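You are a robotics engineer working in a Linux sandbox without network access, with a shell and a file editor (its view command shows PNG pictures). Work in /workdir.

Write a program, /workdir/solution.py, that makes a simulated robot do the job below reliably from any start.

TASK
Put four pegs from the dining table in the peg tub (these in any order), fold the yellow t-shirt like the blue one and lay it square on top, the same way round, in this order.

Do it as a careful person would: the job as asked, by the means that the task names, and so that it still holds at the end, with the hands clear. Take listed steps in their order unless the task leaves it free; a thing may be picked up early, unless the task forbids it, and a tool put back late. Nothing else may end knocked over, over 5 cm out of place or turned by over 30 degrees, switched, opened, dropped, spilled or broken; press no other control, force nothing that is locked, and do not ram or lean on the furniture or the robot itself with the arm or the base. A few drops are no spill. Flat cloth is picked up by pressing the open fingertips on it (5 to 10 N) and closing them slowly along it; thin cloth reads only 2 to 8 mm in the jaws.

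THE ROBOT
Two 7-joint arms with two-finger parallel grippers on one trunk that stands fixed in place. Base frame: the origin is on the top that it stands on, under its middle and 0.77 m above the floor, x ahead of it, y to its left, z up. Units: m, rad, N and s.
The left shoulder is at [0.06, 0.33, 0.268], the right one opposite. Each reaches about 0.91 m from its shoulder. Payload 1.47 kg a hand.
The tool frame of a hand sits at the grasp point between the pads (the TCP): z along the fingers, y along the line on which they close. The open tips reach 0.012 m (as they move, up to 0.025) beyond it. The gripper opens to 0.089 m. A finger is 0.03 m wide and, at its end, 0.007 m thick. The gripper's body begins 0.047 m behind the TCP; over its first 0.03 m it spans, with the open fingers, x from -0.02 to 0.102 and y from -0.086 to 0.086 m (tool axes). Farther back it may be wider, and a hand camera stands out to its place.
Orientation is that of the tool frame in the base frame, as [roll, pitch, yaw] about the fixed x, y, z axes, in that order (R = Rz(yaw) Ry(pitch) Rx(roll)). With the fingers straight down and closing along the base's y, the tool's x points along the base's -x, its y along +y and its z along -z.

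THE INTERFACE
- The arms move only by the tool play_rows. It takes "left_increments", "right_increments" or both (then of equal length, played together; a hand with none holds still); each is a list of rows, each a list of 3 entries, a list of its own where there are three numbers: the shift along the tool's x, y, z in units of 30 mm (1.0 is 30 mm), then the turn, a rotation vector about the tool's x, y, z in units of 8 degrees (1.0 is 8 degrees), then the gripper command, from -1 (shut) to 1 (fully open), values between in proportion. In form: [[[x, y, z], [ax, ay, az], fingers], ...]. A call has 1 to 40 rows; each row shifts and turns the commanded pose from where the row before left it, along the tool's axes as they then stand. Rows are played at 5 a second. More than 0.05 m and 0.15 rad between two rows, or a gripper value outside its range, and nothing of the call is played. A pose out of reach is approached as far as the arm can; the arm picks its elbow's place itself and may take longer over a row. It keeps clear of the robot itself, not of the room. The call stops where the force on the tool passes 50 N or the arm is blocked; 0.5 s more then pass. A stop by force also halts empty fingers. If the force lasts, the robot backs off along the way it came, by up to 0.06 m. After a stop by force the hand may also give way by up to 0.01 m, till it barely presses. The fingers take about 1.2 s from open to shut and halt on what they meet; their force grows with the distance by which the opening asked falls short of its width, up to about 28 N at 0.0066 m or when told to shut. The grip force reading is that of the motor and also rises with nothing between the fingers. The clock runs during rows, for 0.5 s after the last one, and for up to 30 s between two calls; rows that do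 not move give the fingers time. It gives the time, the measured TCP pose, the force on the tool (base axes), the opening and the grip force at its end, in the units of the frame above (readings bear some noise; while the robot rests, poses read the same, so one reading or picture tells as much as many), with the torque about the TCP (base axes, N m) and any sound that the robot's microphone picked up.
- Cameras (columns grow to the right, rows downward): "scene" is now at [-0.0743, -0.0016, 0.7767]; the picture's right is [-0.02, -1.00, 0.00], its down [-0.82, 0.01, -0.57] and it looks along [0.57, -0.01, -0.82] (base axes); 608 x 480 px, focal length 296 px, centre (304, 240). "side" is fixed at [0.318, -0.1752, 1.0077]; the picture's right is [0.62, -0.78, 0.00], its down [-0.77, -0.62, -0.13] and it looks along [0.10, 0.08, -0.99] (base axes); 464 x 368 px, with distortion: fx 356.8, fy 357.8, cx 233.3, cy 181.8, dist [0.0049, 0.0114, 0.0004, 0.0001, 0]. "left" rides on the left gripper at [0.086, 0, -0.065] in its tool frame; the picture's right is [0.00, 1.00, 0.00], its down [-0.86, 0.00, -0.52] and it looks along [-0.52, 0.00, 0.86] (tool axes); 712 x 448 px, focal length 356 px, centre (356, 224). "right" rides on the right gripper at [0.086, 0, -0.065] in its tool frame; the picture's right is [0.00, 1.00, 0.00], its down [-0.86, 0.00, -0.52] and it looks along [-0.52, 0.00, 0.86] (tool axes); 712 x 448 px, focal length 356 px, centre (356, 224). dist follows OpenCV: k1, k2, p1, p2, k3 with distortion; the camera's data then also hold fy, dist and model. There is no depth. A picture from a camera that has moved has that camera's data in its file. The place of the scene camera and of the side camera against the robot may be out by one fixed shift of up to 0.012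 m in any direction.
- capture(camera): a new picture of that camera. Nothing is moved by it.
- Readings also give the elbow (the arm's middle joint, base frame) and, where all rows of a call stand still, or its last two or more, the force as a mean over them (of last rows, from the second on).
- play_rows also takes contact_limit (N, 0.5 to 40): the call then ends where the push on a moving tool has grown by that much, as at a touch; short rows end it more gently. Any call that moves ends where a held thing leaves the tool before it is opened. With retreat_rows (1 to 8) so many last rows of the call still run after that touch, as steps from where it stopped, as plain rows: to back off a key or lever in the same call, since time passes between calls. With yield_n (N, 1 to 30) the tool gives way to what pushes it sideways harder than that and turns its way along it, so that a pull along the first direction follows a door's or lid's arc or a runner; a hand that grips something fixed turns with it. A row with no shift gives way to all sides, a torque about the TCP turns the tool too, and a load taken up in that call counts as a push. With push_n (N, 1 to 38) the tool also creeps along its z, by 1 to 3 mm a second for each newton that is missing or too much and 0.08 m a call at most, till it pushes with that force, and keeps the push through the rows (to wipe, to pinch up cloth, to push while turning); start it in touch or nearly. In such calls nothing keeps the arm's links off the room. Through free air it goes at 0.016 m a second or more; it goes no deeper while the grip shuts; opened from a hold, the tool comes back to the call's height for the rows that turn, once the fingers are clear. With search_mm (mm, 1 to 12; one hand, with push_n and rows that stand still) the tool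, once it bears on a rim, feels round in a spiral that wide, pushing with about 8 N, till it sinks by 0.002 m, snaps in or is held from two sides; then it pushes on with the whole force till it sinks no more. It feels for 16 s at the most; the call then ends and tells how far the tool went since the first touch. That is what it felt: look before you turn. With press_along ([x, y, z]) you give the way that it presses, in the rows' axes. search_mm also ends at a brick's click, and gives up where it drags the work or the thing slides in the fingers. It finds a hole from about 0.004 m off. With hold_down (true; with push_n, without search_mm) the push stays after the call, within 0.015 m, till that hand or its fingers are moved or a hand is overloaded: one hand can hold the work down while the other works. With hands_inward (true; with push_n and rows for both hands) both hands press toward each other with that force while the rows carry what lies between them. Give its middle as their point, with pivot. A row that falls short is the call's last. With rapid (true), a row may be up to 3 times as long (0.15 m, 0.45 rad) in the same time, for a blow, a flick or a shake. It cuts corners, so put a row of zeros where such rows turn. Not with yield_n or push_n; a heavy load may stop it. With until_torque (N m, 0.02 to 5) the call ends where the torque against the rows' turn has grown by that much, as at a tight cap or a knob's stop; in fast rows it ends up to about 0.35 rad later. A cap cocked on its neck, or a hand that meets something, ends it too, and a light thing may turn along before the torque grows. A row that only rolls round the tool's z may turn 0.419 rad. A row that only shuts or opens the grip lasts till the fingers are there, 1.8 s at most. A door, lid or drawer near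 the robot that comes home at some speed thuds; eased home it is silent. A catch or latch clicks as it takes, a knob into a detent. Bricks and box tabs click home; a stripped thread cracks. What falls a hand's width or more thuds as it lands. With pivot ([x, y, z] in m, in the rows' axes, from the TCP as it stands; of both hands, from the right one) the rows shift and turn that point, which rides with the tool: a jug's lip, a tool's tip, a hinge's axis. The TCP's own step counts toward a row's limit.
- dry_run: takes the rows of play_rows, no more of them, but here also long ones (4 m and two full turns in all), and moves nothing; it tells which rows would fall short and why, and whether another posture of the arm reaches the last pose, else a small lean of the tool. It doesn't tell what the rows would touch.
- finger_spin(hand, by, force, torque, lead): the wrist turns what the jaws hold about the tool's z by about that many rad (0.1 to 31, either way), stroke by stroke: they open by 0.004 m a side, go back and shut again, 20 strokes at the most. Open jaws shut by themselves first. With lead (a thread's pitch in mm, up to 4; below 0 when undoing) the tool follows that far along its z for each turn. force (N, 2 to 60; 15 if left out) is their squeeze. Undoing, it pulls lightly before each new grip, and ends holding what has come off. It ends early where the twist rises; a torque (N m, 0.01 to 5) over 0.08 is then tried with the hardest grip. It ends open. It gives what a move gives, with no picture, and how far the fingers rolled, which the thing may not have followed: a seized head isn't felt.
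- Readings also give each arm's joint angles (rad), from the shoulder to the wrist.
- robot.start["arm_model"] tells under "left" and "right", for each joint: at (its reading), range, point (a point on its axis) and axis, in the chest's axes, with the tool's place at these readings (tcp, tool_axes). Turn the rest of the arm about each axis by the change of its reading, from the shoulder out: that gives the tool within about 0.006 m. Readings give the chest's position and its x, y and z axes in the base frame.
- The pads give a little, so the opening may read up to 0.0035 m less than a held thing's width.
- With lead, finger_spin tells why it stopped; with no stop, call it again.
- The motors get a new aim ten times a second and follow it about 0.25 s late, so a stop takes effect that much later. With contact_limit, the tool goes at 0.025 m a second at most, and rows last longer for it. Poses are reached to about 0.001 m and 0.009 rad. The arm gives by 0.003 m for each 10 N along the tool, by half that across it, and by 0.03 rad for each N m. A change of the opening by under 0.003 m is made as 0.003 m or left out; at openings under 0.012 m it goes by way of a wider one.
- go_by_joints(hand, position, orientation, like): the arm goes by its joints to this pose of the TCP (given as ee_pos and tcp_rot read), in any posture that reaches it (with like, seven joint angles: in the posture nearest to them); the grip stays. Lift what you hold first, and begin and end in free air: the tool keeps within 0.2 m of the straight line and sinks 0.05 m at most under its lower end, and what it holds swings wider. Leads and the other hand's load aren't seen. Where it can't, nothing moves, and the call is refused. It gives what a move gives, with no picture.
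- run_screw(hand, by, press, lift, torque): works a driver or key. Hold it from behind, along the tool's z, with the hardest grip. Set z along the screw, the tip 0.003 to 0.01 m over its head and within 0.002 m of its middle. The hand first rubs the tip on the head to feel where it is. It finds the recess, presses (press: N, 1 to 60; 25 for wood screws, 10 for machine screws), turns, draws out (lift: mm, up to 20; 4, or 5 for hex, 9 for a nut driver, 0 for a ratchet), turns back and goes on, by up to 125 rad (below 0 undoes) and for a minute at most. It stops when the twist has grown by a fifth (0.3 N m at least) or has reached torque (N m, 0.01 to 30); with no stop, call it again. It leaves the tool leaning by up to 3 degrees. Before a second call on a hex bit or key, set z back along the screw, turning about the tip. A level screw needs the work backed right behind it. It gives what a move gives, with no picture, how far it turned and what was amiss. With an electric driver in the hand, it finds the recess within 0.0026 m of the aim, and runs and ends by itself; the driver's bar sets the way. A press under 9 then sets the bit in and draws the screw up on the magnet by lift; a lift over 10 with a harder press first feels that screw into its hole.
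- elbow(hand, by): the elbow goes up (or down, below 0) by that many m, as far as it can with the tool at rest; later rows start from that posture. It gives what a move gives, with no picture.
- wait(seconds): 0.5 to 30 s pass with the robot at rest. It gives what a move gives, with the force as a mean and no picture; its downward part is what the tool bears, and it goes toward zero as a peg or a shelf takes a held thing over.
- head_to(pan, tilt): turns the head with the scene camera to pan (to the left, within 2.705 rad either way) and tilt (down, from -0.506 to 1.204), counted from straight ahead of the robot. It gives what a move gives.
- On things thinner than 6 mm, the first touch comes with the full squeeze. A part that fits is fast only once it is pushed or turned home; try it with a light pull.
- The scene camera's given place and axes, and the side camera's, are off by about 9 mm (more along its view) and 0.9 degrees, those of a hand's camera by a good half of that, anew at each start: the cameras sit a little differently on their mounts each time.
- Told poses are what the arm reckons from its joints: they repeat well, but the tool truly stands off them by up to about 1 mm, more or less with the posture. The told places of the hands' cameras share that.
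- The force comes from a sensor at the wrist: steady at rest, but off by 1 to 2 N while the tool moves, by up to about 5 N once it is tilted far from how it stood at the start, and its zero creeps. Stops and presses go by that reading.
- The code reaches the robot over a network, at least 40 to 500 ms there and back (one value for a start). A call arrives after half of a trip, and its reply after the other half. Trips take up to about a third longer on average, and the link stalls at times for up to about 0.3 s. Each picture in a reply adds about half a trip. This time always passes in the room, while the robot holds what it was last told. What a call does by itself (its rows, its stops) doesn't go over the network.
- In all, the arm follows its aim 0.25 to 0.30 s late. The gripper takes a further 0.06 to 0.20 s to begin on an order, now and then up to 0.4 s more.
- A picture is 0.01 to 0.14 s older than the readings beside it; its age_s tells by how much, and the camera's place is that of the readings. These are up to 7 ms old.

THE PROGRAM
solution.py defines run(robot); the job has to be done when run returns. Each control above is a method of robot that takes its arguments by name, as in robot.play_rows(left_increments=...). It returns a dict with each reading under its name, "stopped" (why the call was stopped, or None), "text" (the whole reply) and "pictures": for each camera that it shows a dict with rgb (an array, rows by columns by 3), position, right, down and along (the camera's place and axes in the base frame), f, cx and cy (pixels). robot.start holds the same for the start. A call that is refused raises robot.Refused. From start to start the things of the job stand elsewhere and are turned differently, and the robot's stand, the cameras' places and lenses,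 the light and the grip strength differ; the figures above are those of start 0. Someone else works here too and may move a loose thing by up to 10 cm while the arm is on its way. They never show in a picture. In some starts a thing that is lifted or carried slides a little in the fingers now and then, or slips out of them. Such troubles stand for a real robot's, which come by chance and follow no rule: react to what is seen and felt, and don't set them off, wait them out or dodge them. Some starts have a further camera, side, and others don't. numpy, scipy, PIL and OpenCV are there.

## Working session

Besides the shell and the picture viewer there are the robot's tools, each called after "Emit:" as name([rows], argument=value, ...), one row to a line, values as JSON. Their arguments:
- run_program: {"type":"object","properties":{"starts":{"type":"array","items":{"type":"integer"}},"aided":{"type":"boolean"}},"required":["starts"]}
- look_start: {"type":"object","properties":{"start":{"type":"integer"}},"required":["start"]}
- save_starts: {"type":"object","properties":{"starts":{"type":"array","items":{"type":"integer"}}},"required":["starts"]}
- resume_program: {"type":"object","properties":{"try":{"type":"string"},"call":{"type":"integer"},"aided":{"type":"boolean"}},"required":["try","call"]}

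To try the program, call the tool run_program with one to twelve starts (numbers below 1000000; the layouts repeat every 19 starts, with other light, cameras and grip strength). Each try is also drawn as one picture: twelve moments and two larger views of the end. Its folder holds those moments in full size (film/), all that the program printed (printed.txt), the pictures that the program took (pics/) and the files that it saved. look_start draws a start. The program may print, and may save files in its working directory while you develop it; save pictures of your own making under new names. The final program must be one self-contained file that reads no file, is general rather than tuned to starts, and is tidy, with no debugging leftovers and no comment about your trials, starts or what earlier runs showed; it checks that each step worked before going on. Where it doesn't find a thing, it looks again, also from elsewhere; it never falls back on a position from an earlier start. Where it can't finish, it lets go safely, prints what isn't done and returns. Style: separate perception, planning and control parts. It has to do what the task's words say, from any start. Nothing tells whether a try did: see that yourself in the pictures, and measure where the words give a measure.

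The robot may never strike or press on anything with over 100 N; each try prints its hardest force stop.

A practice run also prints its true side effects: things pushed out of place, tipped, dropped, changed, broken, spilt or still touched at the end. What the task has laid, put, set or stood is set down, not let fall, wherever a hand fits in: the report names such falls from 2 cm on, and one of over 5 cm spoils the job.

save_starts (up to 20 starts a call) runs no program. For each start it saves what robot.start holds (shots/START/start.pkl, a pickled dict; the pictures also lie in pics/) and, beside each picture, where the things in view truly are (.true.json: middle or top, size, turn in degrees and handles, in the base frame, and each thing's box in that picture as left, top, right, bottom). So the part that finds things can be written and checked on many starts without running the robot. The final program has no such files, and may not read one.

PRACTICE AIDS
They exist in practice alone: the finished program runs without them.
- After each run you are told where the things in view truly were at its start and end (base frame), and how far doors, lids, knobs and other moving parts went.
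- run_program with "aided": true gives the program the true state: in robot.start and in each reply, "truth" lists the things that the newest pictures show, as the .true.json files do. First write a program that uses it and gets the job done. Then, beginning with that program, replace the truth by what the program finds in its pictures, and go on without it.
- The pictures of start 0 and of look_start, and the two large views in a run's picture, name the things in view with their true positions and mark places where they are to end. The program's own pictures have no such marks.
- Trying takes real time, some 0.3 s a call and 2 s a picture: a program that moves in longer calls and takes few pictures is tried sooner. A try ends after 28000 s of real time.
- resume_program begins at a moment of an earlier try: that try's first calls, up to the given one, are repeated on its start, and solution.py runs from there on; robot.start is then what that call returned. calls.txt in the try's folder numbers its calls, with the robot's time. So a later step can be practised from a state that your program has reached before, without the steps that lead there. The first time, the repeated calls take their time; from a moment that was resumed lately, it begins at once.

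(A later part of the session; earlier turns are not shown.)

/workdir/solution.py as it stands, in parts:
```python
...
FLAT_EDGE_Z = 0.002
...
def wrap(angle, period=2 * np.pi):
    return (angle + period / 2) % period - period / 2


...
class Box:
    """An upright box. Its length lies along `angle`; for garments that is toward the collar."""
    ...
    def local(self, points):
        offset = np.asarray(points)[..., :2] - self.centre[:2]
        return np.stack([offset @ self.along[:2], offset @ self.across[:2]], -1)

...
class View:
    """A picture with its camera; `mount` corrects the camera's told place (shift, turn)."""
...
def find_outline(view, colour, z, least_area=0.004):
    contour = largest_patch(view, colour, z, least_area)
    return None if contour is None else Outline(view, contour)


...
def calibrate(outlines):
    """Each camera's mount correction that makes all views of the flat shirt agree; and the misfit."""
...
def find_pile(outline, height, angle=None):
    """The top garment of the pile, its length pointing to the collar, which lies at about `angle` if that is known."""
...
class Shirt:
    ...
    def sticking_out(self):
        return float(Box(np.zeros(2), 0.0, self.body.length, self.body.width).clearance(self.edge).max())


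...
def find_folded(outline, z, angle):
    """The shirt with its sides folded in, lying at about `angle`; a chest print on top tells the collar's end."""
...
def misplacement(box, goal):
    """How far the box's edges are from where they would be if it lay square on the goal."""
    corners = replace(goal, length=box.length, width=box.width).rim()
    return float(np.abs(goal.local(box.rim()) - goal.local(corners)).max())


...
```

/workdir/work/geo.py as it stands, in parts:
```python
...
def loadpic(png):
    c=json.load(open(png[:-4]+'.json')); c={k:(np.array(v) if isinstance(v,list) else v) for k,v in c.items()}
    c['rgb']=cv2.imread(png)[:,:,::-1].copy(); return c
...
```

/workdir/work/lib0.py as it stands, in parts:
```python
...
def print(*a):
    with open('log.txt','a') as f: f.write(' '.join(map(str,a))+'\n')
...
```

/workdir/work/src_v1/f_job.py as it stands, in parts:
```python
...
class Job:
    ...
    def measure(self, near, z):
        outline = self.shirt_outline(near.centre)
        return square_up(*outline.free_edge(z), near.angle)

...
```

```bash
cd /workdir; cat > work/measure.py <<'EOF'
# usage: measure.py RUN 'start:x,y,yaw ...'  (true blue place from the reply)
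import sys,glob,os; sys.path.insert(0,'/workdir/work')
import numpy as np, cv2
from geo import loadpic
G={}; exec(open('/workdir/solution.py').read(),G); globals().update(G)
true=dict((s.split(':')[0],[float(v) for v in s.split(':')[1].split(',')]) for s in sys.argv[2].split()) if len(sys.argv)>2 else {}
for d in sorted(glob.glob(f'/workdir/runs/{sys.argv[1]}_*')):
    s=d.split('start')[-1]
    files=[f for f in sorted(glob.glob(d+'/pics/*.png')) if not os.path.basename(f).startswith('000') and ('left' in f or 'right' in f)]
    name=lambda f:'left' if 'left' in os.path.basename(f) else 'right'
    views=[View(name(f),loadpic(f)) for f in files[:6]]
    mounts,misfit=calibrate([find_outline(v,'yellow',FLAT_EDGE_Z) for v in views])
    blue=find_pile(find_outline(View(name(files[6]),loadpic(files[6]),mounts[name(files[6])]),'blue',0.03),0.042)
    f=[f for f in files if name(f)=='left'][-1]
    v=View('left',loadpic(f),mounts['left']); z=0.0525
    sh=find_folded(find_outline(v,'yellow',z),z,0.0); b=sh.body
    pile=Box(np.array(true[s][:2]),np.radians(true[s][2]+90),0.229,0.189) if s in true else blue
    off=pile.local(b.centre)
    print(f'{s:>7} size {b.length:.3f}x{b.width:.3f} off {off[0]*1000:+.0f},{off[1]*1000:+.0f} mm turn {np.degrees(wrap(b.angle-pile.angle)):+.1f} far {1000*(off[0]+b.length/2-pile.length/2):+.0f} near {1000*(off[0]-b.length/2+pile.length/2):+.0f} corners {1000*misplacement(b,pile):.0f} out {1000*sh.sticking_out():.0f} creased {sh.creased} | seen blue {blue.length:.3f}x{blue.width:.3f} off {np.round(1000*pile.local(blue.centre))} {np.degrees(wrap(blue.angle-pile.angle)):+.1f}')
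EOF
python3 work/measure.py 033 "500060:.393,.275,-89 500034:.346,.346,-88 500033:.368,.346,-86 500003:.393,.276,-89 500025:.346,.319,-89 500059:.394,.275,-89 500045:.349,.345,-87 500002:.394,.275,-89 500023:.402,.335,-89 500018:.345,.322,-89 500041:.394,.275,-89 500042:.401,.335,-89"
```

```text
 500002 size 0.227x0.179 off -2,+6 mm turn -2.0 far -3 near -1 corners 10 out 2 creased False | seen blue 0.219x0.175 off [-3.  1.] +0.9
 500003 size 0.222x0.185 off -2,+2 mm turn +0.2 far -5 near +2 corners 2 out 1 creased False | seen blue 0.218x0.175 off [-3.  0.] +0.8
 500018 size 0.224x0.180 off -6,+2 mm turn +0.1 far -8 near -3 corners 6 out 1 creased False | seen blue 0.217x0.175 off [-4.  2.] +1.2
 500023 size 0.220x0.180 off -2,+1 mm turn +1.5 far -7 near +2 corners 5 out 3 creased False | seen blue 0.218x0.176 off [-3.  1.] +0.1
 500025 size 0.223x0.186 off -8,+4 mm turn +1.1 far -11 near -5 corners 10 out 2 creased False | seen blue 0.219x0.177 off [-4.  1.] +0.7
 500033 size 0.225x0.188 off +0,+4 mm turn -0.0 far -2 near +2 corners 4 out 2 creased False | seen blue 0.218x0.176 off [-3.  1.] +0.5
 500034 size 0.227x0.183 off -6,-1 mm turn +3.1 far -7 near -5 corners 11 out 2 creased False | seen blue 0.218x0.175 off [-4.  2.] +1.6
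 500041 size 0.223x0.187 off -6,+0 mm turn +1.8 far -9 near -2 corners 9 out 2 creased False | seen blue 0.217x0.176 off [-5.  1.] +0.9
 500042 size 0.222x0.181 off -4,+2 mm turn -0.9 far -8 near -1 corners 6 out 2 creased False | seen blue 0.217x0.175 off [-5.  0.] +0.3
 500045 size 0.222x0.187 off -1,+7 mm turn -0.1 far -4 near +2 corners 7 out 4 creased False | seen blue 0.217x0.176 off [-3. -0.] +0.3
 500059 size 0.224x0.189 off +2,+2 mm turn +0.9 far -1 near +5 corners 4 out 2 creased False | seen blue 0.218x0.176 off [-2.  1.] +0.7
 500060 size 0.224x0.185 off +0,+2 mm turn +1.0 far -2 near +3 corners 4 out 3 creased False | seen blue 0.219x0.177 off [-1.  1.] +0.9
```

```bash
cd /workdir; cp solution.py work/final_033.py; cp -r src work/src_v3; cat work/faults.py; cat work/mkfault.py; cat work/x_fault.py; cat work/build.py
```

```text
{0:dict(slip=(1,'left',0.3)),1:dict(slip=(1,'right',0.6)),2:dict(slip=(2,'right',0.6)),3:dict(slip=(2,'left',0.3)),
 4:dict(slip=(3,'left',0.4)),5:dict(slip=(3,'right',0.75)),6:dict(slip=(4,'left',0.12)),7:dict(slip=(4,'right',0.45)),
 8:dict(peg=(1,0.5),off=(0,-0.03,0)),9:dict(peg=(3,0.8),off=(-0.03,0,0)),10:dict(peg=(4,0.3),off=(0.0,0.0,14)),11:dict(off=(0.03,0.0,0))}
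import json,sys
tubs={}
for s in range(19):
    for cam in ('scene','side','right'):
        try: t=json.load(open(f'shots/{s}/pics/000_{cam}.true.json'))['things']
        except Exception: continue
        c=[x['centre'][:2] for x in t if x['name']=='peg tub']
        if c: tubs[s]=c[0]; break
faults=eval(open(sys.argv[1]).read())
open('work/x_fault.py','w').write(f'''
import sys as _sys
_TUBS={tubs!r}
_FAULTS={faults!r}
_F={{}}; _CARRIES=[0]; _PEGS=[0]
_run0=run
def run(robot):
    tub=[x for x in robot.start['truth'] if x['name']=='peg tub']
    c=tub[0]['centre'] if tub else [x for x in robot.capture(camera='scene')['truth'] if x['name']=='peg tub'][0]['centre']
    lay=min(_TUBS,key=lambda k: distance(_TUBS[k],c)); _F.update(_FAULTS.get(lay,{{}})); log('variant',lay,_F)
    _run0(robot)
_follow=Arms.follow
def _slip(self,hand,paths,share,step):
    paths=self.stepped(paths,step); k=int(share*len(paths[hand]))
    self.play({{h:p[:k] for h,p in paths.items()}},step*1.01)
    here=self.pose(hand); self.play({{hand:[replace(here,gap=0.04)]*6}}); self.play({{hand:[here.shifted(0.04*Z,gap=0.04),here.shifted(0.04*Z,gap=0.0)]+[here.shifted(0.04*Z,gap=0.0)]*3}})
    log('   !! INJECTED slip',hand); raise Trouble('held thing left the tool')
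def follow(self,paths,step=0.035,**o):
    who=_sys._getframe(1).f_code.co_name
    if who=='carry':
        _CARRIES[0]+=1
        if _F.get('slip',(None,))[0]==_CARRIES[0]: _slip(self,_F['slip'][1],paths,_F['slip'][2],step)
    if who=='hover_over_tub':
        _PEGS[0]+=1
        if _F.get('peg',(None,))[0]==_PEGS[0]: _slip(self,'right',paths,_F['peg'][1],step)
    return _follow(self,paths,step,**o)
Arms.follow=follow
_hang=hang_and_lay
def hang_and_lay(packet,base,length,pile):
    if 'off' in _F:
        a,b,t=_F.pop('off'); pile=replace(pile,centre=pile.point(a,b),angle=pile.angle+t*DEG)
    return _hang(packet,base,length,pile)
''')
print(len(tubs))

import sys as _sys
_TUBS={0: [0.329, -0.211], 1: [0.227, -0.268], 2: [0.336, -0.207], 3: [0.354, -0.204], 4: [0.223, -0.213], 5: [0.266, -0.263], 6: [0.291, -0.211], 7: [0.419, -0.264], 8: [0.318, -0.213], 9: [0.305, -0.203], 10: [0.339, -0.214], 11: [0.369, -0.206], 12: [0.317, -0.219], 13: [0.259, -0.267], 14: [0.219, -0.21], 15: [0.402, -0.213], 16: [0.58, -0.319], 17: [0.44, -0.253], 18: [0.291, -0.269]}
_FAULTS={0: {'slip': (1, 'left', 0.3)}, 1: {'slip': (1, 'right', 0.6)}, 2: {'slip': (2, 'right', 0.6)}, 3: {'slip': (2, 'left', 0.3)}, 4: {'slip': (3, 'left', 0.4)}, 5: {'slip': (3, 'right', 0.75)}, 6: {'slip': (4, 'left', 0.12)}, 7: {'slip': (4, 'right', 0.45)}, 8: {'peg': (1, 0.5), 'off': (0, -0.03, 0)}, 9: {'peg': (3, 0.8), 'off': (-0.03, 0, 0)}, 10: {'peg': (4, 0.3), 'off': (0.0, 0.0, 14)}, 11: {'off': (0.03, 0.0, 0)}}
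_F={}; _CARRIES=[0]; _PEGS=[0]
_run0=run
def run(robot):
    tub=[x for x in robot.start['truth'] if x['name']=='peg tub']
    c=tub[0]['centre'] if tub else [x for x in robot.capture(camera='scene')['truth'] if x['name']=='peg tub'][0]['centre']
    lay=min(_TUBS,key=lambda k: distance(_TUBS[k],c)); _F.update(_FAULTS.get(lay,{})); log('variant',lay,_F)
    _run0(robot)
_follow=Arms.follow
def _slip(self,hand,paths,share,step):
    paths=self.stepped(paths,step); k=int(share*len(paths[hand]))
    self.play({h:p[:k] for h,p in paths.items()},step*1.01)
    here=self.pose(hand); self.play({hand:[replace(here,gap=0.04)]*6}); self.play({hand:[here.shifted(0.04*Z,gap=0.04),here.shifted(0.04*Z,gap=0.0)]+[here.shifted(0.04*Z,gap=0.0)]*3})
    log('   !! INJECTED slip',hand); raise Trouble('held thing left the tool')
def follow(self,paths,step=0.035,**o):
    who=_sys._getframe(1).f_code.co_name
    if who=='carry':
        _CARRIES[0]+=1
        if _F.get('slip',(None,))[0]==_CARRIES[0]: _slip(self,_F['slip'][1],paths,_F['slip'][2],step)
    if who=='hover_over_tub':
        _PEGS[0]+=1
        if _F.get('peg',(None,))[0]==_PEGS[0]: _slip(self,'right',paths,_F['peg'][1],step)
    return _follow(self,paths,step,**o)
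Arms.follow=follow
_hang=hang_and_lay
def hang_and_lay(packet,base,length,pile):
    if 'off' in _F:
        a,b,t=_F.pop('off'); pile=replace(pile,centre=pile.point(a,b),angle=pile.angle+t*DEG)
    return _hang(packet,base,length,pile)
"""build.py [final] [from=stage run=dir] [to=stage] [skip=a,b] [var=file] [extra=file]"""
import sys,glob,base64,pickle
o=dict(a.split('=',1) if '=' in a else (a,1) for a in sys.argv[1:])
src=''.join(open(f).read() for f in sorted(glob.glob('/workdir/src/*.py')))
if 'final' not in o:
    state=''
    if 'run' in o: state=base64.b64encode(open(glob.glob(f"/workdir/runs/{o['run']}*/state_{o.get('state',o['from'])}.pkl")[0],'rb').read()).decode()
    keys={};var={}
    if 'var' in o:
        var=eval(open(o['var']).read())
        for s in var:
            st=pickle.load(open(f'/workdir/shots/{s}/start.pkl','rb')); keys[s]=list(st['left_ee_pos'])+list(st['right_ee_pos'])
    if 'extra' in o: src+='\n'+open(o['extra']).read()
    src+=f"\n_STATE={state!r}\n_FROM={o.get('from')!r}\n_TO={o.get('to')!r}\n_SKIP={o.get('skip','').split(',')!r}\n_KEYS={keys!r}\n_VARIANTS={var!r}\n"+open('/workdir/work/z_dev.py').read()
open('/workdir/solution.py','w').write(src); compile(src,'solution.py','exec'); print(len(src.split('\n')),'lines')
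import dis,builtins,types
G={}; exec(src,G)
def walk(c):
    for i in dis.get_instructions(c):
        if i.opname=='LOAD_GLOBAL' and i.argval not in G and not hasattr(builtins,i.argval): print('UNDEFINED',i.argval,'in',c.co_name)
    for k in c.co_consts:
        if isinstance(k,types.CodeType): walk(k)
walk(compile(src,'solution.py','exec'))
import re
if 'final' in o:
    for n in set(re.findall(r'^\s*def (\w+)|^([A-Z_]+) =',src,re.M)):
        n=n[0] or n[1]
        if len(re.findall(r'\b'+n+r'\b',src))<2 and n not in('run','__init__'): print('UNUSED',n)
    print('long lines',[i+1 for i,l in enumerate(src.split('\n')) if len(l)>120])
```

```bash
cd /workdir; cat work/z_dev.py; cat work/sum.sh; cat work/tops.py
```

```text
# ================= development hooks (not part of the final file)
import time as _time, pickle as _pickle, base64 as _b64, traceback as _tb, sys as _sys
np.set_printoptions(precision=4, suppress=True, linewidth=200)
_T0 = _time.time(); _N = [0]; _JOB = [None]
def log(*a):
    with open('log.txt', 'a') as f: f.write(' '.join(map(str, a)).replace('np.float64','').replace('array','') + '\n')
def _fmt(x):
    if isinstance(x, Box): return f"Box({x.centre[0]:.4f},{x.centre[1]:.4f} a{np.degrees(x.angle):.1f} L{x.length:.4f} W{x.width:.4f} H{x.height:.3f})"
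    if isinstance(x, Shirt): return 'Shirt'+_fmt(x.body)
    if isinstance(x, (list, tuple)): return '['+', '.join(map(_fmt, x))+']'
    if isinstance(x, (Pose, View, Outline, Lay, Job, Arms, dict)): return type(x).__name__
    if isinstance(x, float): return f'{x:.4f}'
    return str(x)[:120]
class _Spy:
    def __init__(s, robot): s._r = robot; s.start = robot.start; s.Refused = robot.Refused; s.truth = robot.start.get('truth'); s.yellow = None
    def __getattr__(s, name):
        fn = getattr(s._r, name)
        def call(**kw):
            _N[0] += 1
            who = []
            f = _sys._getframe(1)
            while f and len(who) < 3:
                if f.f_code.co_name not in ('wrapped', 'play', 'follow', 'move', '<genexpr>', '<listcomp>'): who.append(f.f_code.co_name)
                f = f.f_back
            try: st = fn(**kw)
            except Exception as e:
                log(f'#{_N[0]} {name} REFUSED', e); raise
            if name == 'capture':
                s.truth = st.get('truth') or s.truth
                log(f'#{_N[0]} capture {kw["camera"]}', '<'.join(who))
                for t in st.get('truth') or []:
                    if 'yellow' in t['name'] and 'picture' in who and 'pegs' not in ' '.join(who) and 'peg' not in ' '.join(who):
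                        s.yellow = t
            elif name != 'dry_run':
                hs = [h for h in HANDS if h + '_increments' in kw or kw.get('hand') == h]
                log(f"#{_N[0]} {'<'.join(who)} t={st['clock']:.0f} w={_time.time()-_T0:.0f}", *[f"{h[0]}{np.round(st[h+'_ee_pos'],3)} F{np.round(st[h+'_wrist_force'],0)} g{st[h+'_finger_gap']}/{st[h+'_grip_force']} J3,7={st[h+'_joint angles'][2]:.1f},{st[h+'_joint angles'][6]:.1f}" for h in hs])
                for l in st['text'].split('\n'):
                    if l.strip() and not l.startswith(('clock', 'left_', 'right_', 'chest', 'head pan', 'left joints', 'right joints')): log('   !!', l[:250])
            return st
        return call
def _prof(sh):
    b=sh.body; al,ac=sh.edge.T; st=np.floor((al/b.length+0.5)*8).clip(0,7)
    return [np.array([1000*(s*ac[st==i]).max(initial=0) for i in range(8)]).round().astype(int) for s in (1,-1)]
def _trace(fn, name):
    def wrapped(*a, **k):
        if name == 'until_done' and a[1].__name__+''.join(map(str,a[2:])) in _SKIP: return
        if name == 'until_done': log(f'=== STEP {a[1].__name__} after call {_N[0]}'); _dump(a[0], a[1].__name__+''.join(map(str,a[2:])))
        try: r = fn(*a, **k)
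        except Trouble as e:
            if not hasattr(e,'told'): log('  TROUBLE in', name, e); e.told=1
            raise
        if name in ('find_folded', 'track_shirt', 'find_tub', 'find_pile', 'find_shirt', 'find_pegs', 'loose_pegs', 'slide_for_room') or (name=='edge_in_place' and not r): log('  =', name, _fmt(r))
        if name in ('find_folded', 'track_shirt'):
            t = getattr(_JOB[0].robot, 'yellow', None)
            log('    profile', *_prof(r), f'out {r.sticking_out():.3f}')
            if t: log('    truth', {k: v for k, v in t.items() if k not in ('name', 'box', 'corners')})
        return r
    return wrapped
for _n in ('track_shirt', 'find_folded', 'find_tub', 'find_pile', 'find_shirt', 'find_pegs', 'slide_for_room', 'edge_in_place'): globals()[_n] = _trace(globals()[_n], _n)
for _n, _f in list(vars(Job).items()):
    if callable(_f) and not _n.startswith('_') and _n not in ('sweep',):
        _w = _trace(_f, _n); _w.__name__ = _n; setattr(Job, _n, _w)
def _dump(job, name):
    def plain(x):
        if isinstance(x, (Box, Shirt)): return ('@' + type(x).__name__, {k: plain(v) for k, v in vars(x).items()})
        return x
    _pickle.dump({k: plain(v) for k, v in vars(job).items() if k not in ('robot', 'arms')}, open(f'state_{name}.pkl', 'wb'))
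def _load(job, text):
    def rich(x):
        if isinstance(x, tuple) and x and isinstance(x[0], str) and x[0].startswith('@'): return globals()[x[0][1:]](**{k: rich(v) for k, v in x[1].items()})
        return x
    for k, v in _pickle.loads(_b64.b64decode(text)).items(): setattr(job, k, rich(v))
_init = Job.__init__
def _job_init(self, robot):
    _init(self, robot); _JOB[0] = self
    if _STATE: _load(self, _STATE)
Job.__init__ = _job_init
def _staged(step):
    def wrapped(job):
        log(f'=== STAGE {step.__name__} after call {_N[0]}'); _dump(job, step.__name__)
        try: return step(job)
        except Trouble as e: log('FAILED', e); raise
        except Exception: log(_tb.format_exc()); raise
    return wrapped
_run = run
def run(robot):
    key = np.r_[robot.start['left_ee_pos'], robot.start['right_ee_pos']]
    if _VARIANTS:
        s = min(_KEYS, key=lambda k: np.linalg.norm(np.array(_KEYS[k]) - key))
        log('start', s, 'variant', _VARIANTS.get(s)); exec(_VARIANTS.get(s, ''), globals())
    names = [s[0].__name__ for s in STEPS]
    STEPS[:] = [(_staged(s[0]), s[1]) for s in STEPS[names.index(_FROM or names[0]):names.index(_TO or names[-1]) + 1]]
    _run(_Spy(robot))
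    _dump(_JOB[0], 'end'); log('END', _N[0])
for d in $(ls -d /workdir/runs/$1* | sort -V); do echo "## $d"; grep -E "${2:-TROUBLE|FAILED|REFUSED|Error|= find_folded|for_room 0.0[1-9]|out of reach|left the tool|edge_in|variant|END}" $d/log.txt | cut -c1-${3:-170} | uniq; done
"""tops.py run [which captures python slice] [x0 x1 y0 y1]: top-down crops of every shirt look"""
import sys,glob,re,pickle,os; sys.path.insert(0,'/workdir/work')
import numpy as np, cv2
from geo import *; from mont import mont
from scipy.spatial.transform import Rotation as Rot
ims=[];labs=[];cols=0
sel=sys.argv[2] if len(sys.argv)>2 else ':'
res=float(os.environ.get('RES',0.0012)); H=float(os.environ.get('H',0.25)); W=float(os.environ.get('W',0.16))
for d in sorted(sum([glob.glob(f'/workdir/runs/{r}*') for r in sys.argv[1].split(',')],[]),key=lambda d:(d.split('/')[-1][:3],int(d.split('start')[-1]))):
    L=open(d+'/log.txt').read().split('\n'); caps=[]
    for i,l in enumerate(L):
        m=re.match(r'#(\d+) capture (left|right)',l)
        if m and any(k in ' '.join(L[i+1:i+2]) for k in ('= measure','= track','= find_folded')): caps.append((int(m[1]),m[2]))
    files=sorted(f for f in glob.glob(d+'/pics/*.png') if not os.path.basename(f).startswith('000'))
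    allcaps=[int(m[1]) for l in L for m in [re.match(r'#(\d+) capture',l)] if m]
    files=files[-len(allcaps):]
    mounts=pickle.load(open(sorted(glob.glob(d+'/state_*.pkl'),key=os.path.getsize)[-1],'rb'))['mounts']
    caps=eval(f'caps[{sel}]') if ':' in sel else [caps[int(k)] for k in sel.split(',') if -len(caps)<=int(k)<len(caps)]
    cols=max(cols,len(caps))
    for n,cam in caps:
        c=loadpic(files[allcaps.index(n)]); A=np.array([c['right'],c['down'],c['along']]).T; mt=mounts[cam]
        c['position']=c['position']+A@mt[:3]; A=A@Rot.from_rotvec(mt[3:]).as_matrix(); c['right'],c['down'],c['along']=A.T
        hsv=cv2.cvtColor(c['rgb'].astype(np.float32)/255,cv2.COLOR_RGB2HSV); m=(abs(hsv[...,0]-44)<12)&(hsv[...,1]>0.55)
        v,u=np.nonzero(m); r=np.c_[(u-c['cx'])/c['f'],(v-c['cy'])/c['f'],np.ones(len(u))]@A.T
        P=c['position']+r*((0.01-c['position'][2])/r[:,2])[:,None]; mid=(np.percentile(P,1,0)+np.percentile(P,99,0))/2
        z=0.05 if mid[1]>0.2 else 0.008
        if z>0.01: mid=c['position']+(mid-c['position'])*(c['position'][2]-z)/(c['position'][2]-0.01)
        ims.append(rect(c,z,(mid[0]-H,mid[0]+H),(mid[1]-W,mid[1]+W),res)); labs.append('    '+d.split('/')[-1].replace('start','s')+f' #{n}')
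        labs[-1]=''; cv2.putText(ims[-1],d.split('/')[-1].replace('start','s')+f' #{n}',(40,ims[-1].shape[0]-6),0,0.5,(0,255,255),1)
mont(ims,int(os.environ.get('COLS',cols)),'/workdir/work/m1.png')
```

```bash
cd /workdir; sed -i "s/log('   !! INJECTED slip',hand); raise/log('   !! INJECTED slip',hand); self.state=dict(self.state,stopped='held thing left the tool'); raise/" work/mkfault.py
cat > work/faults.py <<'EOF'
{0:dict(slip=(1,'left',0.6)),1:dict(slip=(2,'left',0.75)),2:dict(slip=(2,'right',0.6)),3:dict(slip=(1,'right',0.8)),
 4:dict(slip=(3,'left',0.62)),5:dict(slip=(3,'right',0.75)),6:dict(slip=(3,'left',0.88)),7:dict(slip=(4,'right',0.3)),
 8:dict(slip=(4,'left',0.55)),9:dict(slip=(4,'right',0.7)),10:dict(slip=(4,'left',0.88)),11:dict(slip=(3,'right',0.5))}
EOF
python3 work/mkfault.py work/faults.py; python3 work/build.py extra=work/x_fault.py; grep -n "INJECTED" solution.py
```

```text
19
1405 lines
1286:    log('   !! INJECTED slip',hand); self.state=dict(self.state,stopped='held thing left the tool'); raise Trouble('held thing left the tool')
```

Emit:
run_program(starts=[0,1,2,3,4,5,6,7,8,9,10,11], aided=true)

```text
start 0: the program ran to its end; ended at 494 s after 292 calls; force stops 0; side effects: none; picture: runs/034_start0/film.png
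truly, at the start (base frame, m): peg middle [0.68, -0.358, 0.008], turned 27.0 degrees; line tub top [0.329, -0.211, 0.004], turned 96.0 degrees; peg middle [0.564, -0.305, 0.008], turned -77.0 degrees; peg middle [0.684, -0.21, 0.008], turned -173.0 degrees; peg middle [0.371, -0.33, 0.008], turned 70.0 degrees; yellow t-shirt middle [0.507, 0.03, 0.002], its own corners (two of the hem, then the upper outer ends) [[0.276, -0.136, 0.002], [0.275, 0.197, 0.002], [0.622, 0.283, 0.003], [0.622, -0.222, 0.003]], the middle of its top edge [0.71, 0.03, 0.002], 100% lying open; peg tub middle [0.329, -0.211, 0.028], turned 96.0 degrees; folded blue t-shirt middle [0.4, 0.335, 0.031], turned -89.0 degrees; folded green t-shirt middle [0.406, 0.341, 0.01], turned -92.0 degrees
truly, at the end (base frame, m): peg middle [0.352, -0.209, 0.012], turned 94.0 degrees; line tub top [0.329, -0.212, 0.004], turned 96.0 degrees; peg middle [0.313, -0.214, 0.012], turned -83.0 degrees; peg middle [0.328, -0.192, 0.028], turned 7.0 degrees; peg middle [0.333, -0.23, 0.028], turned 6.0 degrees; yellow t-shirt middle [0.391, 0.343, 0.054], its own corners (two of the hem, then the upper outer ends) [[0.505, 0.367, 0.055], [0.483, 0.307, 0.053], [0.406, 0.367, 0.061], [0.38, 0.366, 0.046]], the middle of its top edge [0.488, 0.356, 0.048], 27% lying open; folded blue t-shirt middle [0.401, 0.335, 0.031], turned -89.0 degrees; folded green t-shirt middle [0.406, 0.341, 0.01], turned -92.0 degrees; peg tub middle [0.329, -0.212, 0.028], turned 96.0 degrees

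start 1: the program ran to its end; ended at 403 s after 218 calls; force stops 0; side effects: none; picture: runs/034_start1/film.png
truly, at the start (base frame, m): peg middle [0.57, -0.306, 0.008], turned -50.0 degrees; line tub top [0.227, -0.268, 0.004], turned 90.0 degrees; peg middle [0.396, -0.295, 0.008], turned 107.0 degrees; peg middle [0.132, -0.168, 0.008], turned 155.0 degrees; peg middle [0.471, -0.308, 0.008], turned -154.0 degrees; yellow t-shirt middle [0.407, -0.02, 0.002], its own corners (two of the hem, then the upper outer ends) [[0.176, -0.187, 0.002], [0.176, 0.146, 0.002], [0.522, 0.232, 0.003], [0.522, -0.272, 0.003]], the middle of its top edge [0.61, -0.02, 0.002], 100% lying open; peg tub middle [0.227, -0.268, 0.028], turned 90.0 degrees
truly, at the end (base frame, m): peg middle [0.251, -0.271, 0.012], turned 88.0 degrees; line tub top [0.228, -0.269, 0.004], turned 89.0 degrees; peg middle [0.208, -0.272, 0.012], turned -89.0 degrees; peg middle [0.225, -0.252, 0.028], turned 4.0 degrees; peg middle [0.225, -0.285, 0.028], turned 178.0 degrees; yellow t-shirt middle [0.284, 0.291, 0.053], its own corners (two of the hem, then the upper outer ends) [[0.385, 0.33, 0.051], [0.391, 0.271, 0.05], [0.301, 0.344, 0.057], [0.278, 0.324, 0.054]], the middle of its top edge [0.393, 0.288, 0.047], 26% lying open; folded blue t-shirt middle [0.294, 0.286, 0.031], turned -87.0 degrees; folded green t-shirt middle [0.299, 0.292, 0.01], turned -90.0 degrees; peg tub middle [0.228, -0.269, 0.028], turned 89.0 degrees

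start 2: the program ran to its end; ended at 412 s after 220 calls; force stops 0; side effects: none; picture: runs/034_start2/film.png
truly, at the start (base frame, m): peg middle [0.414, -0.317, 0.008], turned 94.0 degrees; line tub top [0.336, -0.207, 0.004], turned 91.0 degrees; peg middle [0.63, -0.247, 0.008], turned 48.0 degrees; peg middle [0.632, -0.332, 0.008], turned 89.0 degrees; peg middle [0.456, -0.287, 0.008], turned -97.0 degrees; yellow t-shirt middle [0.457, 0.03, 0.002], its own corners (two of the hem, then the upper outer ends) [[0.226, -0.136, 0.002], [0.225, 0.197, 0.002], [0.572, 0.283, 0.003], [0.572, -0.222, 0.003]], the middle of its top edge [0.66, 0.03, 0.002], 100% lying open; peg tub middle [0.336, -0.207, 0.028], turned 91.0 degrees; folded blue t-shirt middle [0.345, 0.319, 0.031], turned -89.0 degrees; folded green t-shirt middle [0.35, 0.325, 0.01], turned -91.0 degrees
truly, at the end (base frame, m): peg middle [0.357, -0.205, 0.012], turned -87.0 degrees; line tub top [0.336, -0.207, 0.004], turned 91.0 degrees; peg middle [0.319, -0.206, 0.012], turned -87.0 degrees; peg middle [0.336, -0.185, 0.028], turned 3.0 degrees; peg middle [0.337, -0.223, 0.028], turned 1.0 degrees; yellow t-shirt middle [0.453, 0.033, 0.008], its own corners (two of the hem, then the upper outer ends) [[0.236, -0.011, 0.01], [0.229, 0.061, 0.011], [0.553, 0.018, 0.021], [0.571, -0.043, 0.019]], the middle of its top edge [0.645, 0.051, 0.002], 53% lying open; folded blue t-shirt middle [0.345, 0.319, 0.031], turned -89.0 degrees; folded green t-shirt middle [0.35, 0.325, 0.01], turned -91.0 degrees; peg tub middle [0.336, -0.207, 0.028], turned 91.0 degrees
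Not done: folding the yellow t-shirt, laying it square on the blue one (a pinch missed the cloth).

start 3: the program ran to its end; ended at 341 s after 205 calls; force stops 0; side effects: none; picture: runs/034_start3/film.png
truly, at the start (base frame, m): peg middle [0.575, -0.259, 0.008], turned 178.0 degrees; line tub top [0.354, -0.204, 0.004], turned 97.0 degrees; peg middle [0.25, -0.251, 0.008], turned 80.0 degrees; peg middle [0.41, -0.323, 0.008], turned 108.0 degrees; peg middle [0.49, -0.317, 0.008], turned -12.0 degrees; yellow t-shirt middle [0.457, 0.03, 0.002], its own corners (two of the hem, then the upper outer ends) [[0.226, -0.136, 0.002], [0.225, 0.197, 0.002], [0.572, 0.283, 0.003], [0.572, -0.222, 0.003]], the middle of its top edge [0.66, 0.03, 0.002], 100% lying open; peg tub middle [0.354, -0.204, 0.028], turned 97.0 degrees; folded blue t-shirt middle [0.348, 0.345, 0.031], turned -87.0 degrees
truly, at the end (base frame, m): peg middle [0.376, -0.2, 0.012], turned -82.0 degrees; line tub top [0.354, -0.204, 0.004], turned 97.0 degrees; peg middle [0.34, -0.206, 0.012], turned 97.0 degrees; peg middle [0.35, -0.185, 0.028], turned -174.0 degrees; peg middle [0.358, -0.223, 0.028], turned 8.0 degrees; yellow t-shirt middle [0.332, 0.349, 0.053], its own corners (two of the hem, then the upper outer ends) [[0.436, 0.394, 0.052], [0.447, 0.317, 0.049], [0.339, 0.403, 0.06], [0.322, 0.389, 0.05]], the middle of its top edge [0.436, 0.371, 0.048], 28% lying open; folded blue t-shirt middle [0.348, 0.345, 0.031], turned -87.0 degrees; folded green t-shirt middle [0.353, 0.351, 0.01], turned -90.0 degrees; peg tub middle [0.354, -0.204, 0.028], turned 97.0 degrees

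start 4: the program ran to its end; ended at 461 s after 242 calls; force stops 0; side effects: none; picture: runs/034_start4/film.png
truly, at the start (base frame, m): peg middle [0.128, -0.001, 0.008], turned 15.0 degrees; line tub top [0.223, -0.213, 0.004], turned 85.0 degrees; peg middle [0.455, -0.348, 0.008], turned -87.0 degrees; peg middle [0.599, -0.307, 0.008], turned 111.0 degrees; peg middle [0.35, -0.319, 0.008], turned 70.0 degrees; yellow t-shirt middle [0.457, 0.03, 0.002], its own corners (two of the hem, then the upper outer ends) [[0.226, -0.137, 0.002], [0.226, 0.196, 0.002], [0.572, 0.282, 0.003], [0.572, -0.222, 0.003]], the middle of its top edge [0.66, 0.03, 0.002], 100% lying open; peg tub middle [0.223, -0.213, 0.028], turned 85.0 degrees; folded blue t-shirt middle [0.351, 0.343, 0.031], turned -87.0 degrees; folded green t-shirt middle [0.356, 0.35, 0.01], turned -89.0 degrees
truly, at the end (base frame, m): peg middle [0.249, -0.214, 0.012], turned 82.0 degrees; line tub top [0.224, -0.212, 0.004], turned 84.0 degrees; peg middle [0.207, -0.214, 0.012], turned -95.0 degrees; peg middle [0.228, -0.191, 0.028], turned -3.0 degrees; peg middle [0.223, -0.23, 0.028], turned -4.0 degrees; yellow t-shirt middle [0.329, 0.351, 0.055], its own corners (two of the hem, then the upper outer ends) [[0.451, 0.38, 0.051], [0.454, 0.312, 0.053], [0.307, 0.414, 0.065], [0.298, 0.417, 0.051]], the middle of its top edge [0.411, 0.349, 0.05], 27% lying open; folded blue t-shirt middle [0.351, 0.343, 0.031], turned -87.0 degrees; folded green t-shirt middle [0.356, 0.35, 0.01], turned -89.0 degrees; peg tub middle [0.224, -0.212, 0.028], turned 84.0 degrees
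Not done: laying it square on the blue one (it lies on the pile, but not neatly).

start 5: the program ran to its end; ended at 444 s after 218 calls; force stops 0; side effects: none; picture: runs/034_start5/film.png
truly, at the start (base frame, m): peg middle [0.565, -0.303, 0.008], turned -3.0 degrees; line tub top [0.266, -0.263, 0.004], turned 91.0 degrees; peg middle [0.649, -0.225, 0.008], turned 76.0 degrees; peg middle [0.488, -0.381, 0.008], turned 154.0 degrees; peg middle [0.39, -0.282, 0.008], turned 46.0 degrees; yellow t-shirt middle [0.457, -0.02, 0.002], its own corners (two of the hem, then the upper outer ends) [[0.226, -0.187, 0.002], [0.226, 0.146, 0.002], [0.572, 0.232, 0.003], [0.572, -0.272, 0.003]], the middle of its top edge [0.66, -0.02, 0.002], 100% lying open; peg tub middle [0.266, -0.263, 0.028], turned 91.0 degrees; folded blue t-shirt middle [0.343, 0.275, 0.031], turned -89.0 degrees; folded green t-shirt middle [0.348, 0.282, 0.01], turned -91.0 degrees
truly, at the end (base frame, m): peg middle [0.293, -0.263, 0.012], turned 89.0 degrees; line tub top [0.268, -0.263, 0.004], turned 91.0 degrees; peg middle [0.252, -0.266, 0.012], turned 90.0 degrees; peg middle [0.27, -0.243, 0.028], turned 180.0 degrees; peg middle [0.268, -0.281, 0.028], turned 2.0 degrees; yellow t-shirt middle [0.323, 0.277, 0.053], its own corners (two of the hem, then the upper outer ends) [[0.431, 0.307, 0.059], [0.439, 0.256, 0.054], [0.336, 0.322, 0.057], [0.308, 0.307, 0.051]], the middle of its top edge [0.421, 0.272, 0.054], 26% lying open; folded blue t-shirt middle [0.345, 0.275, 0.031], turned -88.0 degrees; folded green t-shirt middle [0.349, 0.282, 0.01], turned -91.0 degrees; peg tub middle [0.268, -0.263, 0.028], turned 91.0 degrees

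start 6: the program ran to its end; ended at 374 s after 215 calls; force stops 0; side effects: none; picture: runs/034_start6/film.png
truly, at the start (base frame, m): peg middle [0.65, -0.295, 0.008], turned 179.0 degrees; line tub top [0.291, -0.211, 0.004], turned 103.0 degrees; peg middle [0.616, -0.349, 0.008], turned -171.0 degrees; peg middle [0.404, -0.235, 0.008], turned 92.0 degrees; peg middle [0.467, -0.303, 0.008], turned -71.0 degrees; yellow t-shirt middle [0.457, 0.03, 0.002], its own corners (two of the hem, then the upper outer ends) [[0.226, -0.136, 0.002], [0.225, 0.197, 0.002], [0.572, 0.283, 0.003], [0.572, -0.222, 0.003]], the middle of its top edge [0.66, 0.03, 0.002], 100% lying open; peg tub middle [0.291, -0.211, 0.028], turned 103.0 degrees
truly, at the end (base frame, m): peg middle [0.312, -0.206, 0.012], turned -76.0 degrees; line tub top [0.291, -0.211, 0.004], turned 103.0 degrees; peg middle [0.275, -0.216, 0.012], turned 103.0 degrees; peg middle [0.286, -0.192, 0.028], turned 13.0 degrees; peg middle [0.294, -0.229, 0.028], turned -165.0 degrees; yellow t-shirt middle [0.354, 0.358, 0.052], its own corners (two of the hem, then the upper outer ends) [[0.446, 0.386, 0.052], [0.447, 0.318, 0.047], [0.368, 0.408, 0.054], [0.396, 0.309, 0.051]], the middle of its top edge [0.459, 0.369, 0.043], 27% lying open; folded blue t-shirt middle [0.365, 0.357, 0.031], turned -90.0 degrees; folded green t-shirt middle [0.37, 0.363, 0.01], turned -93.0 degrees; peg tub middle [0.291, -0.211, 0.028], turned 103.0 degrees

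start 7: the program ran to its end; ended at 431 s after 229 calls; force stops 0; side effects: none; picture: runs/034_start7/film.png
truly, at the start (base frame, m): peg middle [0.663, -0.365, 0.008], turned -154.0 degrees; line tub top [0.419, -0.264, 0.004], turned 95.0 degrees; peg middle [0.462, -0.404, 0.008], turned 94.0 degrees; peg middle [0.577, -0.382, 0.008], turned -44.0 degrees; peg middle [0.224, -0.116, 0.008], turned -85.0 degrees; yellow t-shirt middle [0.507, -0.02, 0.002], its own corners (two of the hem, then the upper outer ends) [[0.276, -0.186, 0.002], [0.275, 0.147, 0.002], [0.622, 0.233, 0.003], [0.622, -0.272, 0.003]], the middle of its top edge [0.71, -0.02, 0.002], 100% lying open; peg tub middle [0.419, -0.264, 0.028], turned 95.0 degrees; folded blue t-shirt middle [0.41, 0.281, 0.031], turned -88.0 degrees; folded green t-shirt middle [0.416, 0.287, 0.01], turned -90.0 degrees
truly, at the end (base frame, m): peg middle [0.439, -0.263, 0.012], turned 93.0 degrees; line tub top [0.419, -0.264, 0.004], turned 95.0 degrees; peg middle [0.402, -0.267, 0.012], turned -84.0 degrees; peg middle [0.417, -0.244, 0.028], turned -178.0 degrees; peg middle [0.42, -0.282, 0.028], turned -176.0 degrees; yellow t-shirt middle [0.381, 0.279, 0.058], its own corners (two of the hem, then the upper outer ends) [[0.499, 0.305, 0.046], [0.379, 0.24, 0.043], [0.372, 0.326, 0.072], [0.389, 0.309, 0.067]], the middle of its top edge [0.5, 0.264, 0.056], 24% lying open; folded blue t-shirt middle [0.411, 0.281, 0.031], turned -88.0 degrees; folded green t-shirt middle [0.416, 0.287, 0.01], turned -90.0 degrees; peg tub middle [0.419, -0.264, 0.028], turned 95.0 degrees

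start 8: the program ran to its end; ended at 467 s after 220 calls; force stops 0; side effects: none; picture: runs/034_start8/film.png
truly, at the start (base frame, m): peg middle [0.66, -0.261, 0.008], turned 103.0 degrees; line tub top [0.318, -0.213, 0.004], turned 84.0 degrees; peg middle [0.125, -0.063, 0.008], turned 18.0 degrees; peg middle [0.543, -0.343, 0.008], turned 112.0 degrees; peg middle [0.635, -0.338, 0.008], turned 14.0 degrees; yellow t-shirt middle [0.457, 0.03, 0.002], its own corners (two of the hem, then the upper outer ends) [[0.226, -0.137, 0.002], [0.226, 0.196, 0.002], [0.572, 0.282, 0.003], [0.572, -0.222, 0.003]], the middle of its top edge [0.66, 0.03, 0.002], 100% lying open; peg tub middle [0.318, -0.213, 0.028], turned 84.0 degrees; folded blue t-shirt middle [0.356, 0.342, 0.031], turned -90.0 degrees; folded green t-shirt middle [0.361, 0.348, 0.01], turned -92.0 degrees
truly, at the end (base frame, m): peg middle [0.341, -0.214, 0.012], turned -93.0 degrees; line tub top [0.318, -0.213, 0.004], turned 84.0 degrees; peg middle [0.303, -0.212, 0.012], turned -96.0 degrees; peg middle [0.321, -0.193, 0.028], turned -4.0 degrees; peg middle [0.316, -0.231, 0.028], turned -5.0 degrees; yellow t-shirt middle [0.328, 0.259, 0.046], its own corners (two of the hem, then the upper outer ends) [[0.297, 0.359, 0.043], [0.426, 0.317, 0.046], [0.303, 0.312, 0.063], [0.29, 0.282, 0.049]], the middle of its top edge [0.392, 0.346, 0.043], 24% lying open; folded blue t-shirt middle [0.356, 0.341, 0.031], turned -90.0 degrees; folded green t-shirt middle [0.362, 0.348, 0.01], turned -92.0 degrees; peg tub middle [0.318, -0.213, 0.028], turned 84.0 degrees
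Not done: laying it square on the blue one (the yellow t-shirt does not lie the same way round as the blue one).

start 9: the program ran to its end; ended at 662 s after 330 calls; force stops 0; side effects: none; picture: runs/034_start9/film.png
truly, at the start (base frame, m): peg middle [0.337, -0.357, 0.008], turned 90.0 degrees; line tub top [0.305, -0.203, 0.004], turned 92.0 degrees; peg middle [0.431, -0.265, 0.008], turned 107.0 degrees; peg middle [0.159, -0.089, 0.008], turned 63.0 degrees; peg middle [0.626, -0.257, 0.008], turned -109.0 degrees; yellow t-shirt middle [0.457, 0.03, 0.002], its own corners (two of the hem, then the upper outer ends) [[0.226, -0.137, 0.002], [0.226, 0.196, 0.002], [0.572, 0.282, 0.003], [0.572, -0.222, 0.003]], the middle of its top edge [0.66, 0.03, 0.002], 100% lying open; peg tub middle [0.305, -0.203, 0.028], turned 92.0 degrees; folded blue t-shirt middle [0.357, 0.336, 0.031], turned -87.0 degrees; folded green t-shirt middle [0.362, 0.342, 0.01], turned -90.0 degrees
truly, at the end (base frame, m): peg middle [0.327, -0.202, 0.012], turned -86.0 degrees; line tub top [0.305, -0.203, 0.004], turned 92.0 degrees; peg middle [0.29, -0.205, 0.012], turned -88.0 degrees; peg middle [0.304, -0.184, 0.028], turned 4.0 degrees; peg middle [0.306, -0.222, 0.028], turned -176.0 degrees; yellow t-shirt middle [0.339, 0.341, 0.059], its own corners (two of the hem, then the upper outer ends) [[0.426, 0.344, 0.043], [0.344, 0.378, 0.046], [0.358, 0.38, 0.069], [0.329, 0.35, 0.072]], the middle of its top edge [0.429, 0.348, 0.054], 24% lying open; folded blue t-shirt middle [0.358, 0.335, 0.031], turned -87.0 degrees; folded green t-shirt middle [0.361, 0.342, 0.01], turned -90.0 degrees; peg tub middle [0.305, -0.203, 0.028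], turned 92.0 degrees
Not done: laying it square on the blue one (it did not come right).

start 10: the program ran to its end; ended at 468 s after 245 calls; force stops 0; side effects: none; picture: runs/034_start10/film.png
truly, at the start (base frame, m): peg middle [0.471, -0.251, 0.008], turned -44.0 degrees; line tub top [0.339, -0.214, 0.004], turned 100.0 degrees; peg middle [0.43, -0.351, 0.008], turned 97.0 degrees; peg middle [0.51, -0.364, 0.008], turned -84.0 degrees; peg middle [0.361, -0.344, 0.008], turned 85.0 degrees; yellow t-shirt middle [0.457, 0.03, 0.002], its own corners (two of the hem, then the upper outer ends) [[0.226, -0.136, 0.002], [0.225, 0.197, 0.002], [0.572, 0.283, 0.003], [0.572, -0.222, 0.003]], the middle of its top edge [0.66, 0.03, 0.002], 100% lying open; peg tub middle [0.339, -0.214, 0.028], turned 100.0 degrees; folded blue t-shirt middle [0.368, 0.345, 0.031], turned -86.0 degrees
truly, at the end (base frame, m): peg middle [0.359, -0.212, 0.012], turned -79.0 degrees; line tub top [0.339, -0.214, 0.004], turned 100.0 degrees; peg middle [0.321, -0.218, 0.012], turned 101.0 degrees; peg middle [0.335, -0.193, 0.028], turned 11.0 degrees; peg middle [0.341, -0.231, 0.028], turned 10.0 degrees; yellow t-shirt middle [0.35, 0.342, 0.056], its own corners (two of the hem, then the upper outer ends) [[0.379, 0.363, 0.043], [0.445, 0.319, 0.045], [0.378, 0.391, 0.072], [0.353, 0.334, 0.053]], the middle of its top edge [0.442, 0.336, 0.043], 24% lying open; folded blue t-shirt middle [0.369, 0.346, 0.031], turned -86.0 degrees; folded green t-shirt middle [0.373, 0.352, 0.01], turned -89.0 degrees; peg tub middle [0.339, -0.214, 0.028], turned 100.0 degrees

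start 11: the program ran to its end; ended at 470 s after 265 calls; force stops 0; side effects: none; picture: runs/034_start11/film.png
truly, at the start (base frame, m): peg middle [0.339, -0.361, 0.008], turned 81.0 degrees; line tub top [0.369, -0.206, 0.004], turned 89.0 degrees; peg middle [0.616, -0.24, 0.008], turned -162.0 degrees; peg middle [0.386, -0.32, 0.008], turned 89.0 degrees; peg middle [0.509, -0.279, 0.008], turned -164.0 degrees; yellow t-shirt middle [0.457, 0.03, 0.002], its own corners (two of the hem, then the upper outer ends) [[0.226, -0.137, 0.002], [0.226, 0.196, 0.002], [0.572, 0.282, 0.003], [0.572, -0.222, 0.003]], the middle of its top edge [0.66, 0.03, 0.002], 100% lying open; peg tub middle [0.369, -0.206, 0.028], turned 89.0 degrees
truly, at the end (base frame, m): peg middle [0.389, -0.207, 0.012], turned 88.0 degrees; line tub top [0.369, -0.206, 0.004], turned 89.0 degrees; peg middle [0.352, -0.205, 0.012], turned 89.0 degrees; peg middle [0.37, -0.185, 0.028], turned 176.0 degrees; peg middle [0.37, -0.223, 0.028], turned 178.0 degrees; yellow t-shirt middle [0.337, 0.327, 0.054], its own corners (two of the hem, then the upper outer ends) [[0.464, 0.389, 0.048], [0.453, 0.312, 0.047], [0.334, 0.285, 0.08], [0.194, 0.332, 0.001]], the middle of its top edge [0.402, 0.303, 0.085], 28% lying open; folded blue t-shirt middle [0.346, 0.346, 0.031], turned -88.0 degrees; folded green t-shirt middle [0.35, 0.352, 0.01], turned -90.0 degrees; peg tub middle [0.369, -0.206, 0.028], turned 89.0 degrees
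Not done: laying it square on the blue one (it lies on the pile, but not neatly).
```

```bash
cd /workdir; cp work/final_033.py solution.py; bash work/sum.sh 034 "TROUBLE|FAILED|REFUSED|Error|INJECTED|left the tool|variant" 130; RES=0.0012 H=0.2 W=0.18 COLS=4 python3 work/tops.py 034 -1
```

```text
## /workdir/runs/034_start0
variant 0 {'slip': (1, 'left', 0.6)}
   !! INJECTED slip left
## /workdir/runs/034_start1
variant 1 {'slip': (2, 'left', 0.75)}
   !! INJECTED slip left
## /workdir/runs/034_start2
variant 2 {'slip': (2, 'right', 0.6)}
   !! INJECTED slip right
  TROUBLE in lay_over a pinch missed the cloth
  TROUBLE in until_done a pinch missed the cloth
FAILED a pinch missed the cloth
## /workdir/runs/034_start3
variant 3 {'slip': (1, 'right', 0.8)}
   !! INJECTED slip right
## /workdir/runs/034_start4
variant 4 {'slip': (3, 'left', 0.62)}
   !! INJECTED slip left
  TROUBLE in lay_over held thing left the tool
FAILED it lies on the pile, but not neatly
## /workdir/runs/034_start5
variant 5 {'slip': (3, 'right', 0.75)}
   !! INJECTED slip right
## /workdir/runs/034_start6
variant 6 {'slip': (3, 'left', 0.88)}
   !! INJECTED slip left
## /workdir/runs/034_start7
variant 7 {'slip': (4, 'right', 0.3)}
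   !! INJECTED slip right
  TROUBLE in lay_over held thing left the tool
## /workdir/runs/034_start8
variant 8 {'slip': (4, 'left', 0.55)}
   !! INJECTED slip left
  TROUBLE in lay_on_pile the yellow t-shirt does not lie the same way round as the blue one
  TROUBLE in until_done the yellow t-shirt does not lie the same way round as the blue one
FAILED the yellow t-shirt does not lie the same way round as the blue one
## /workdir/runs/034_start9
variant 9 {'slip': (4, 'right', 0.7)}
   !! INJECTED slip right
  TROUBLE in until_done it did not come right
FAILED it did not come right
## /workdir/runs/034_start10
variant 10 {'slip': (4, 'left', 0.88)}
   !! INJECTED slip left
## /workdir/runs/034_start11
variant 11 {'slip': (3, 'right', 0.5)}
   !! INJECTED slip right
  TROUBLE in lay_over held thing left the tool
FAILED it lies on the pile, but not neatly
```

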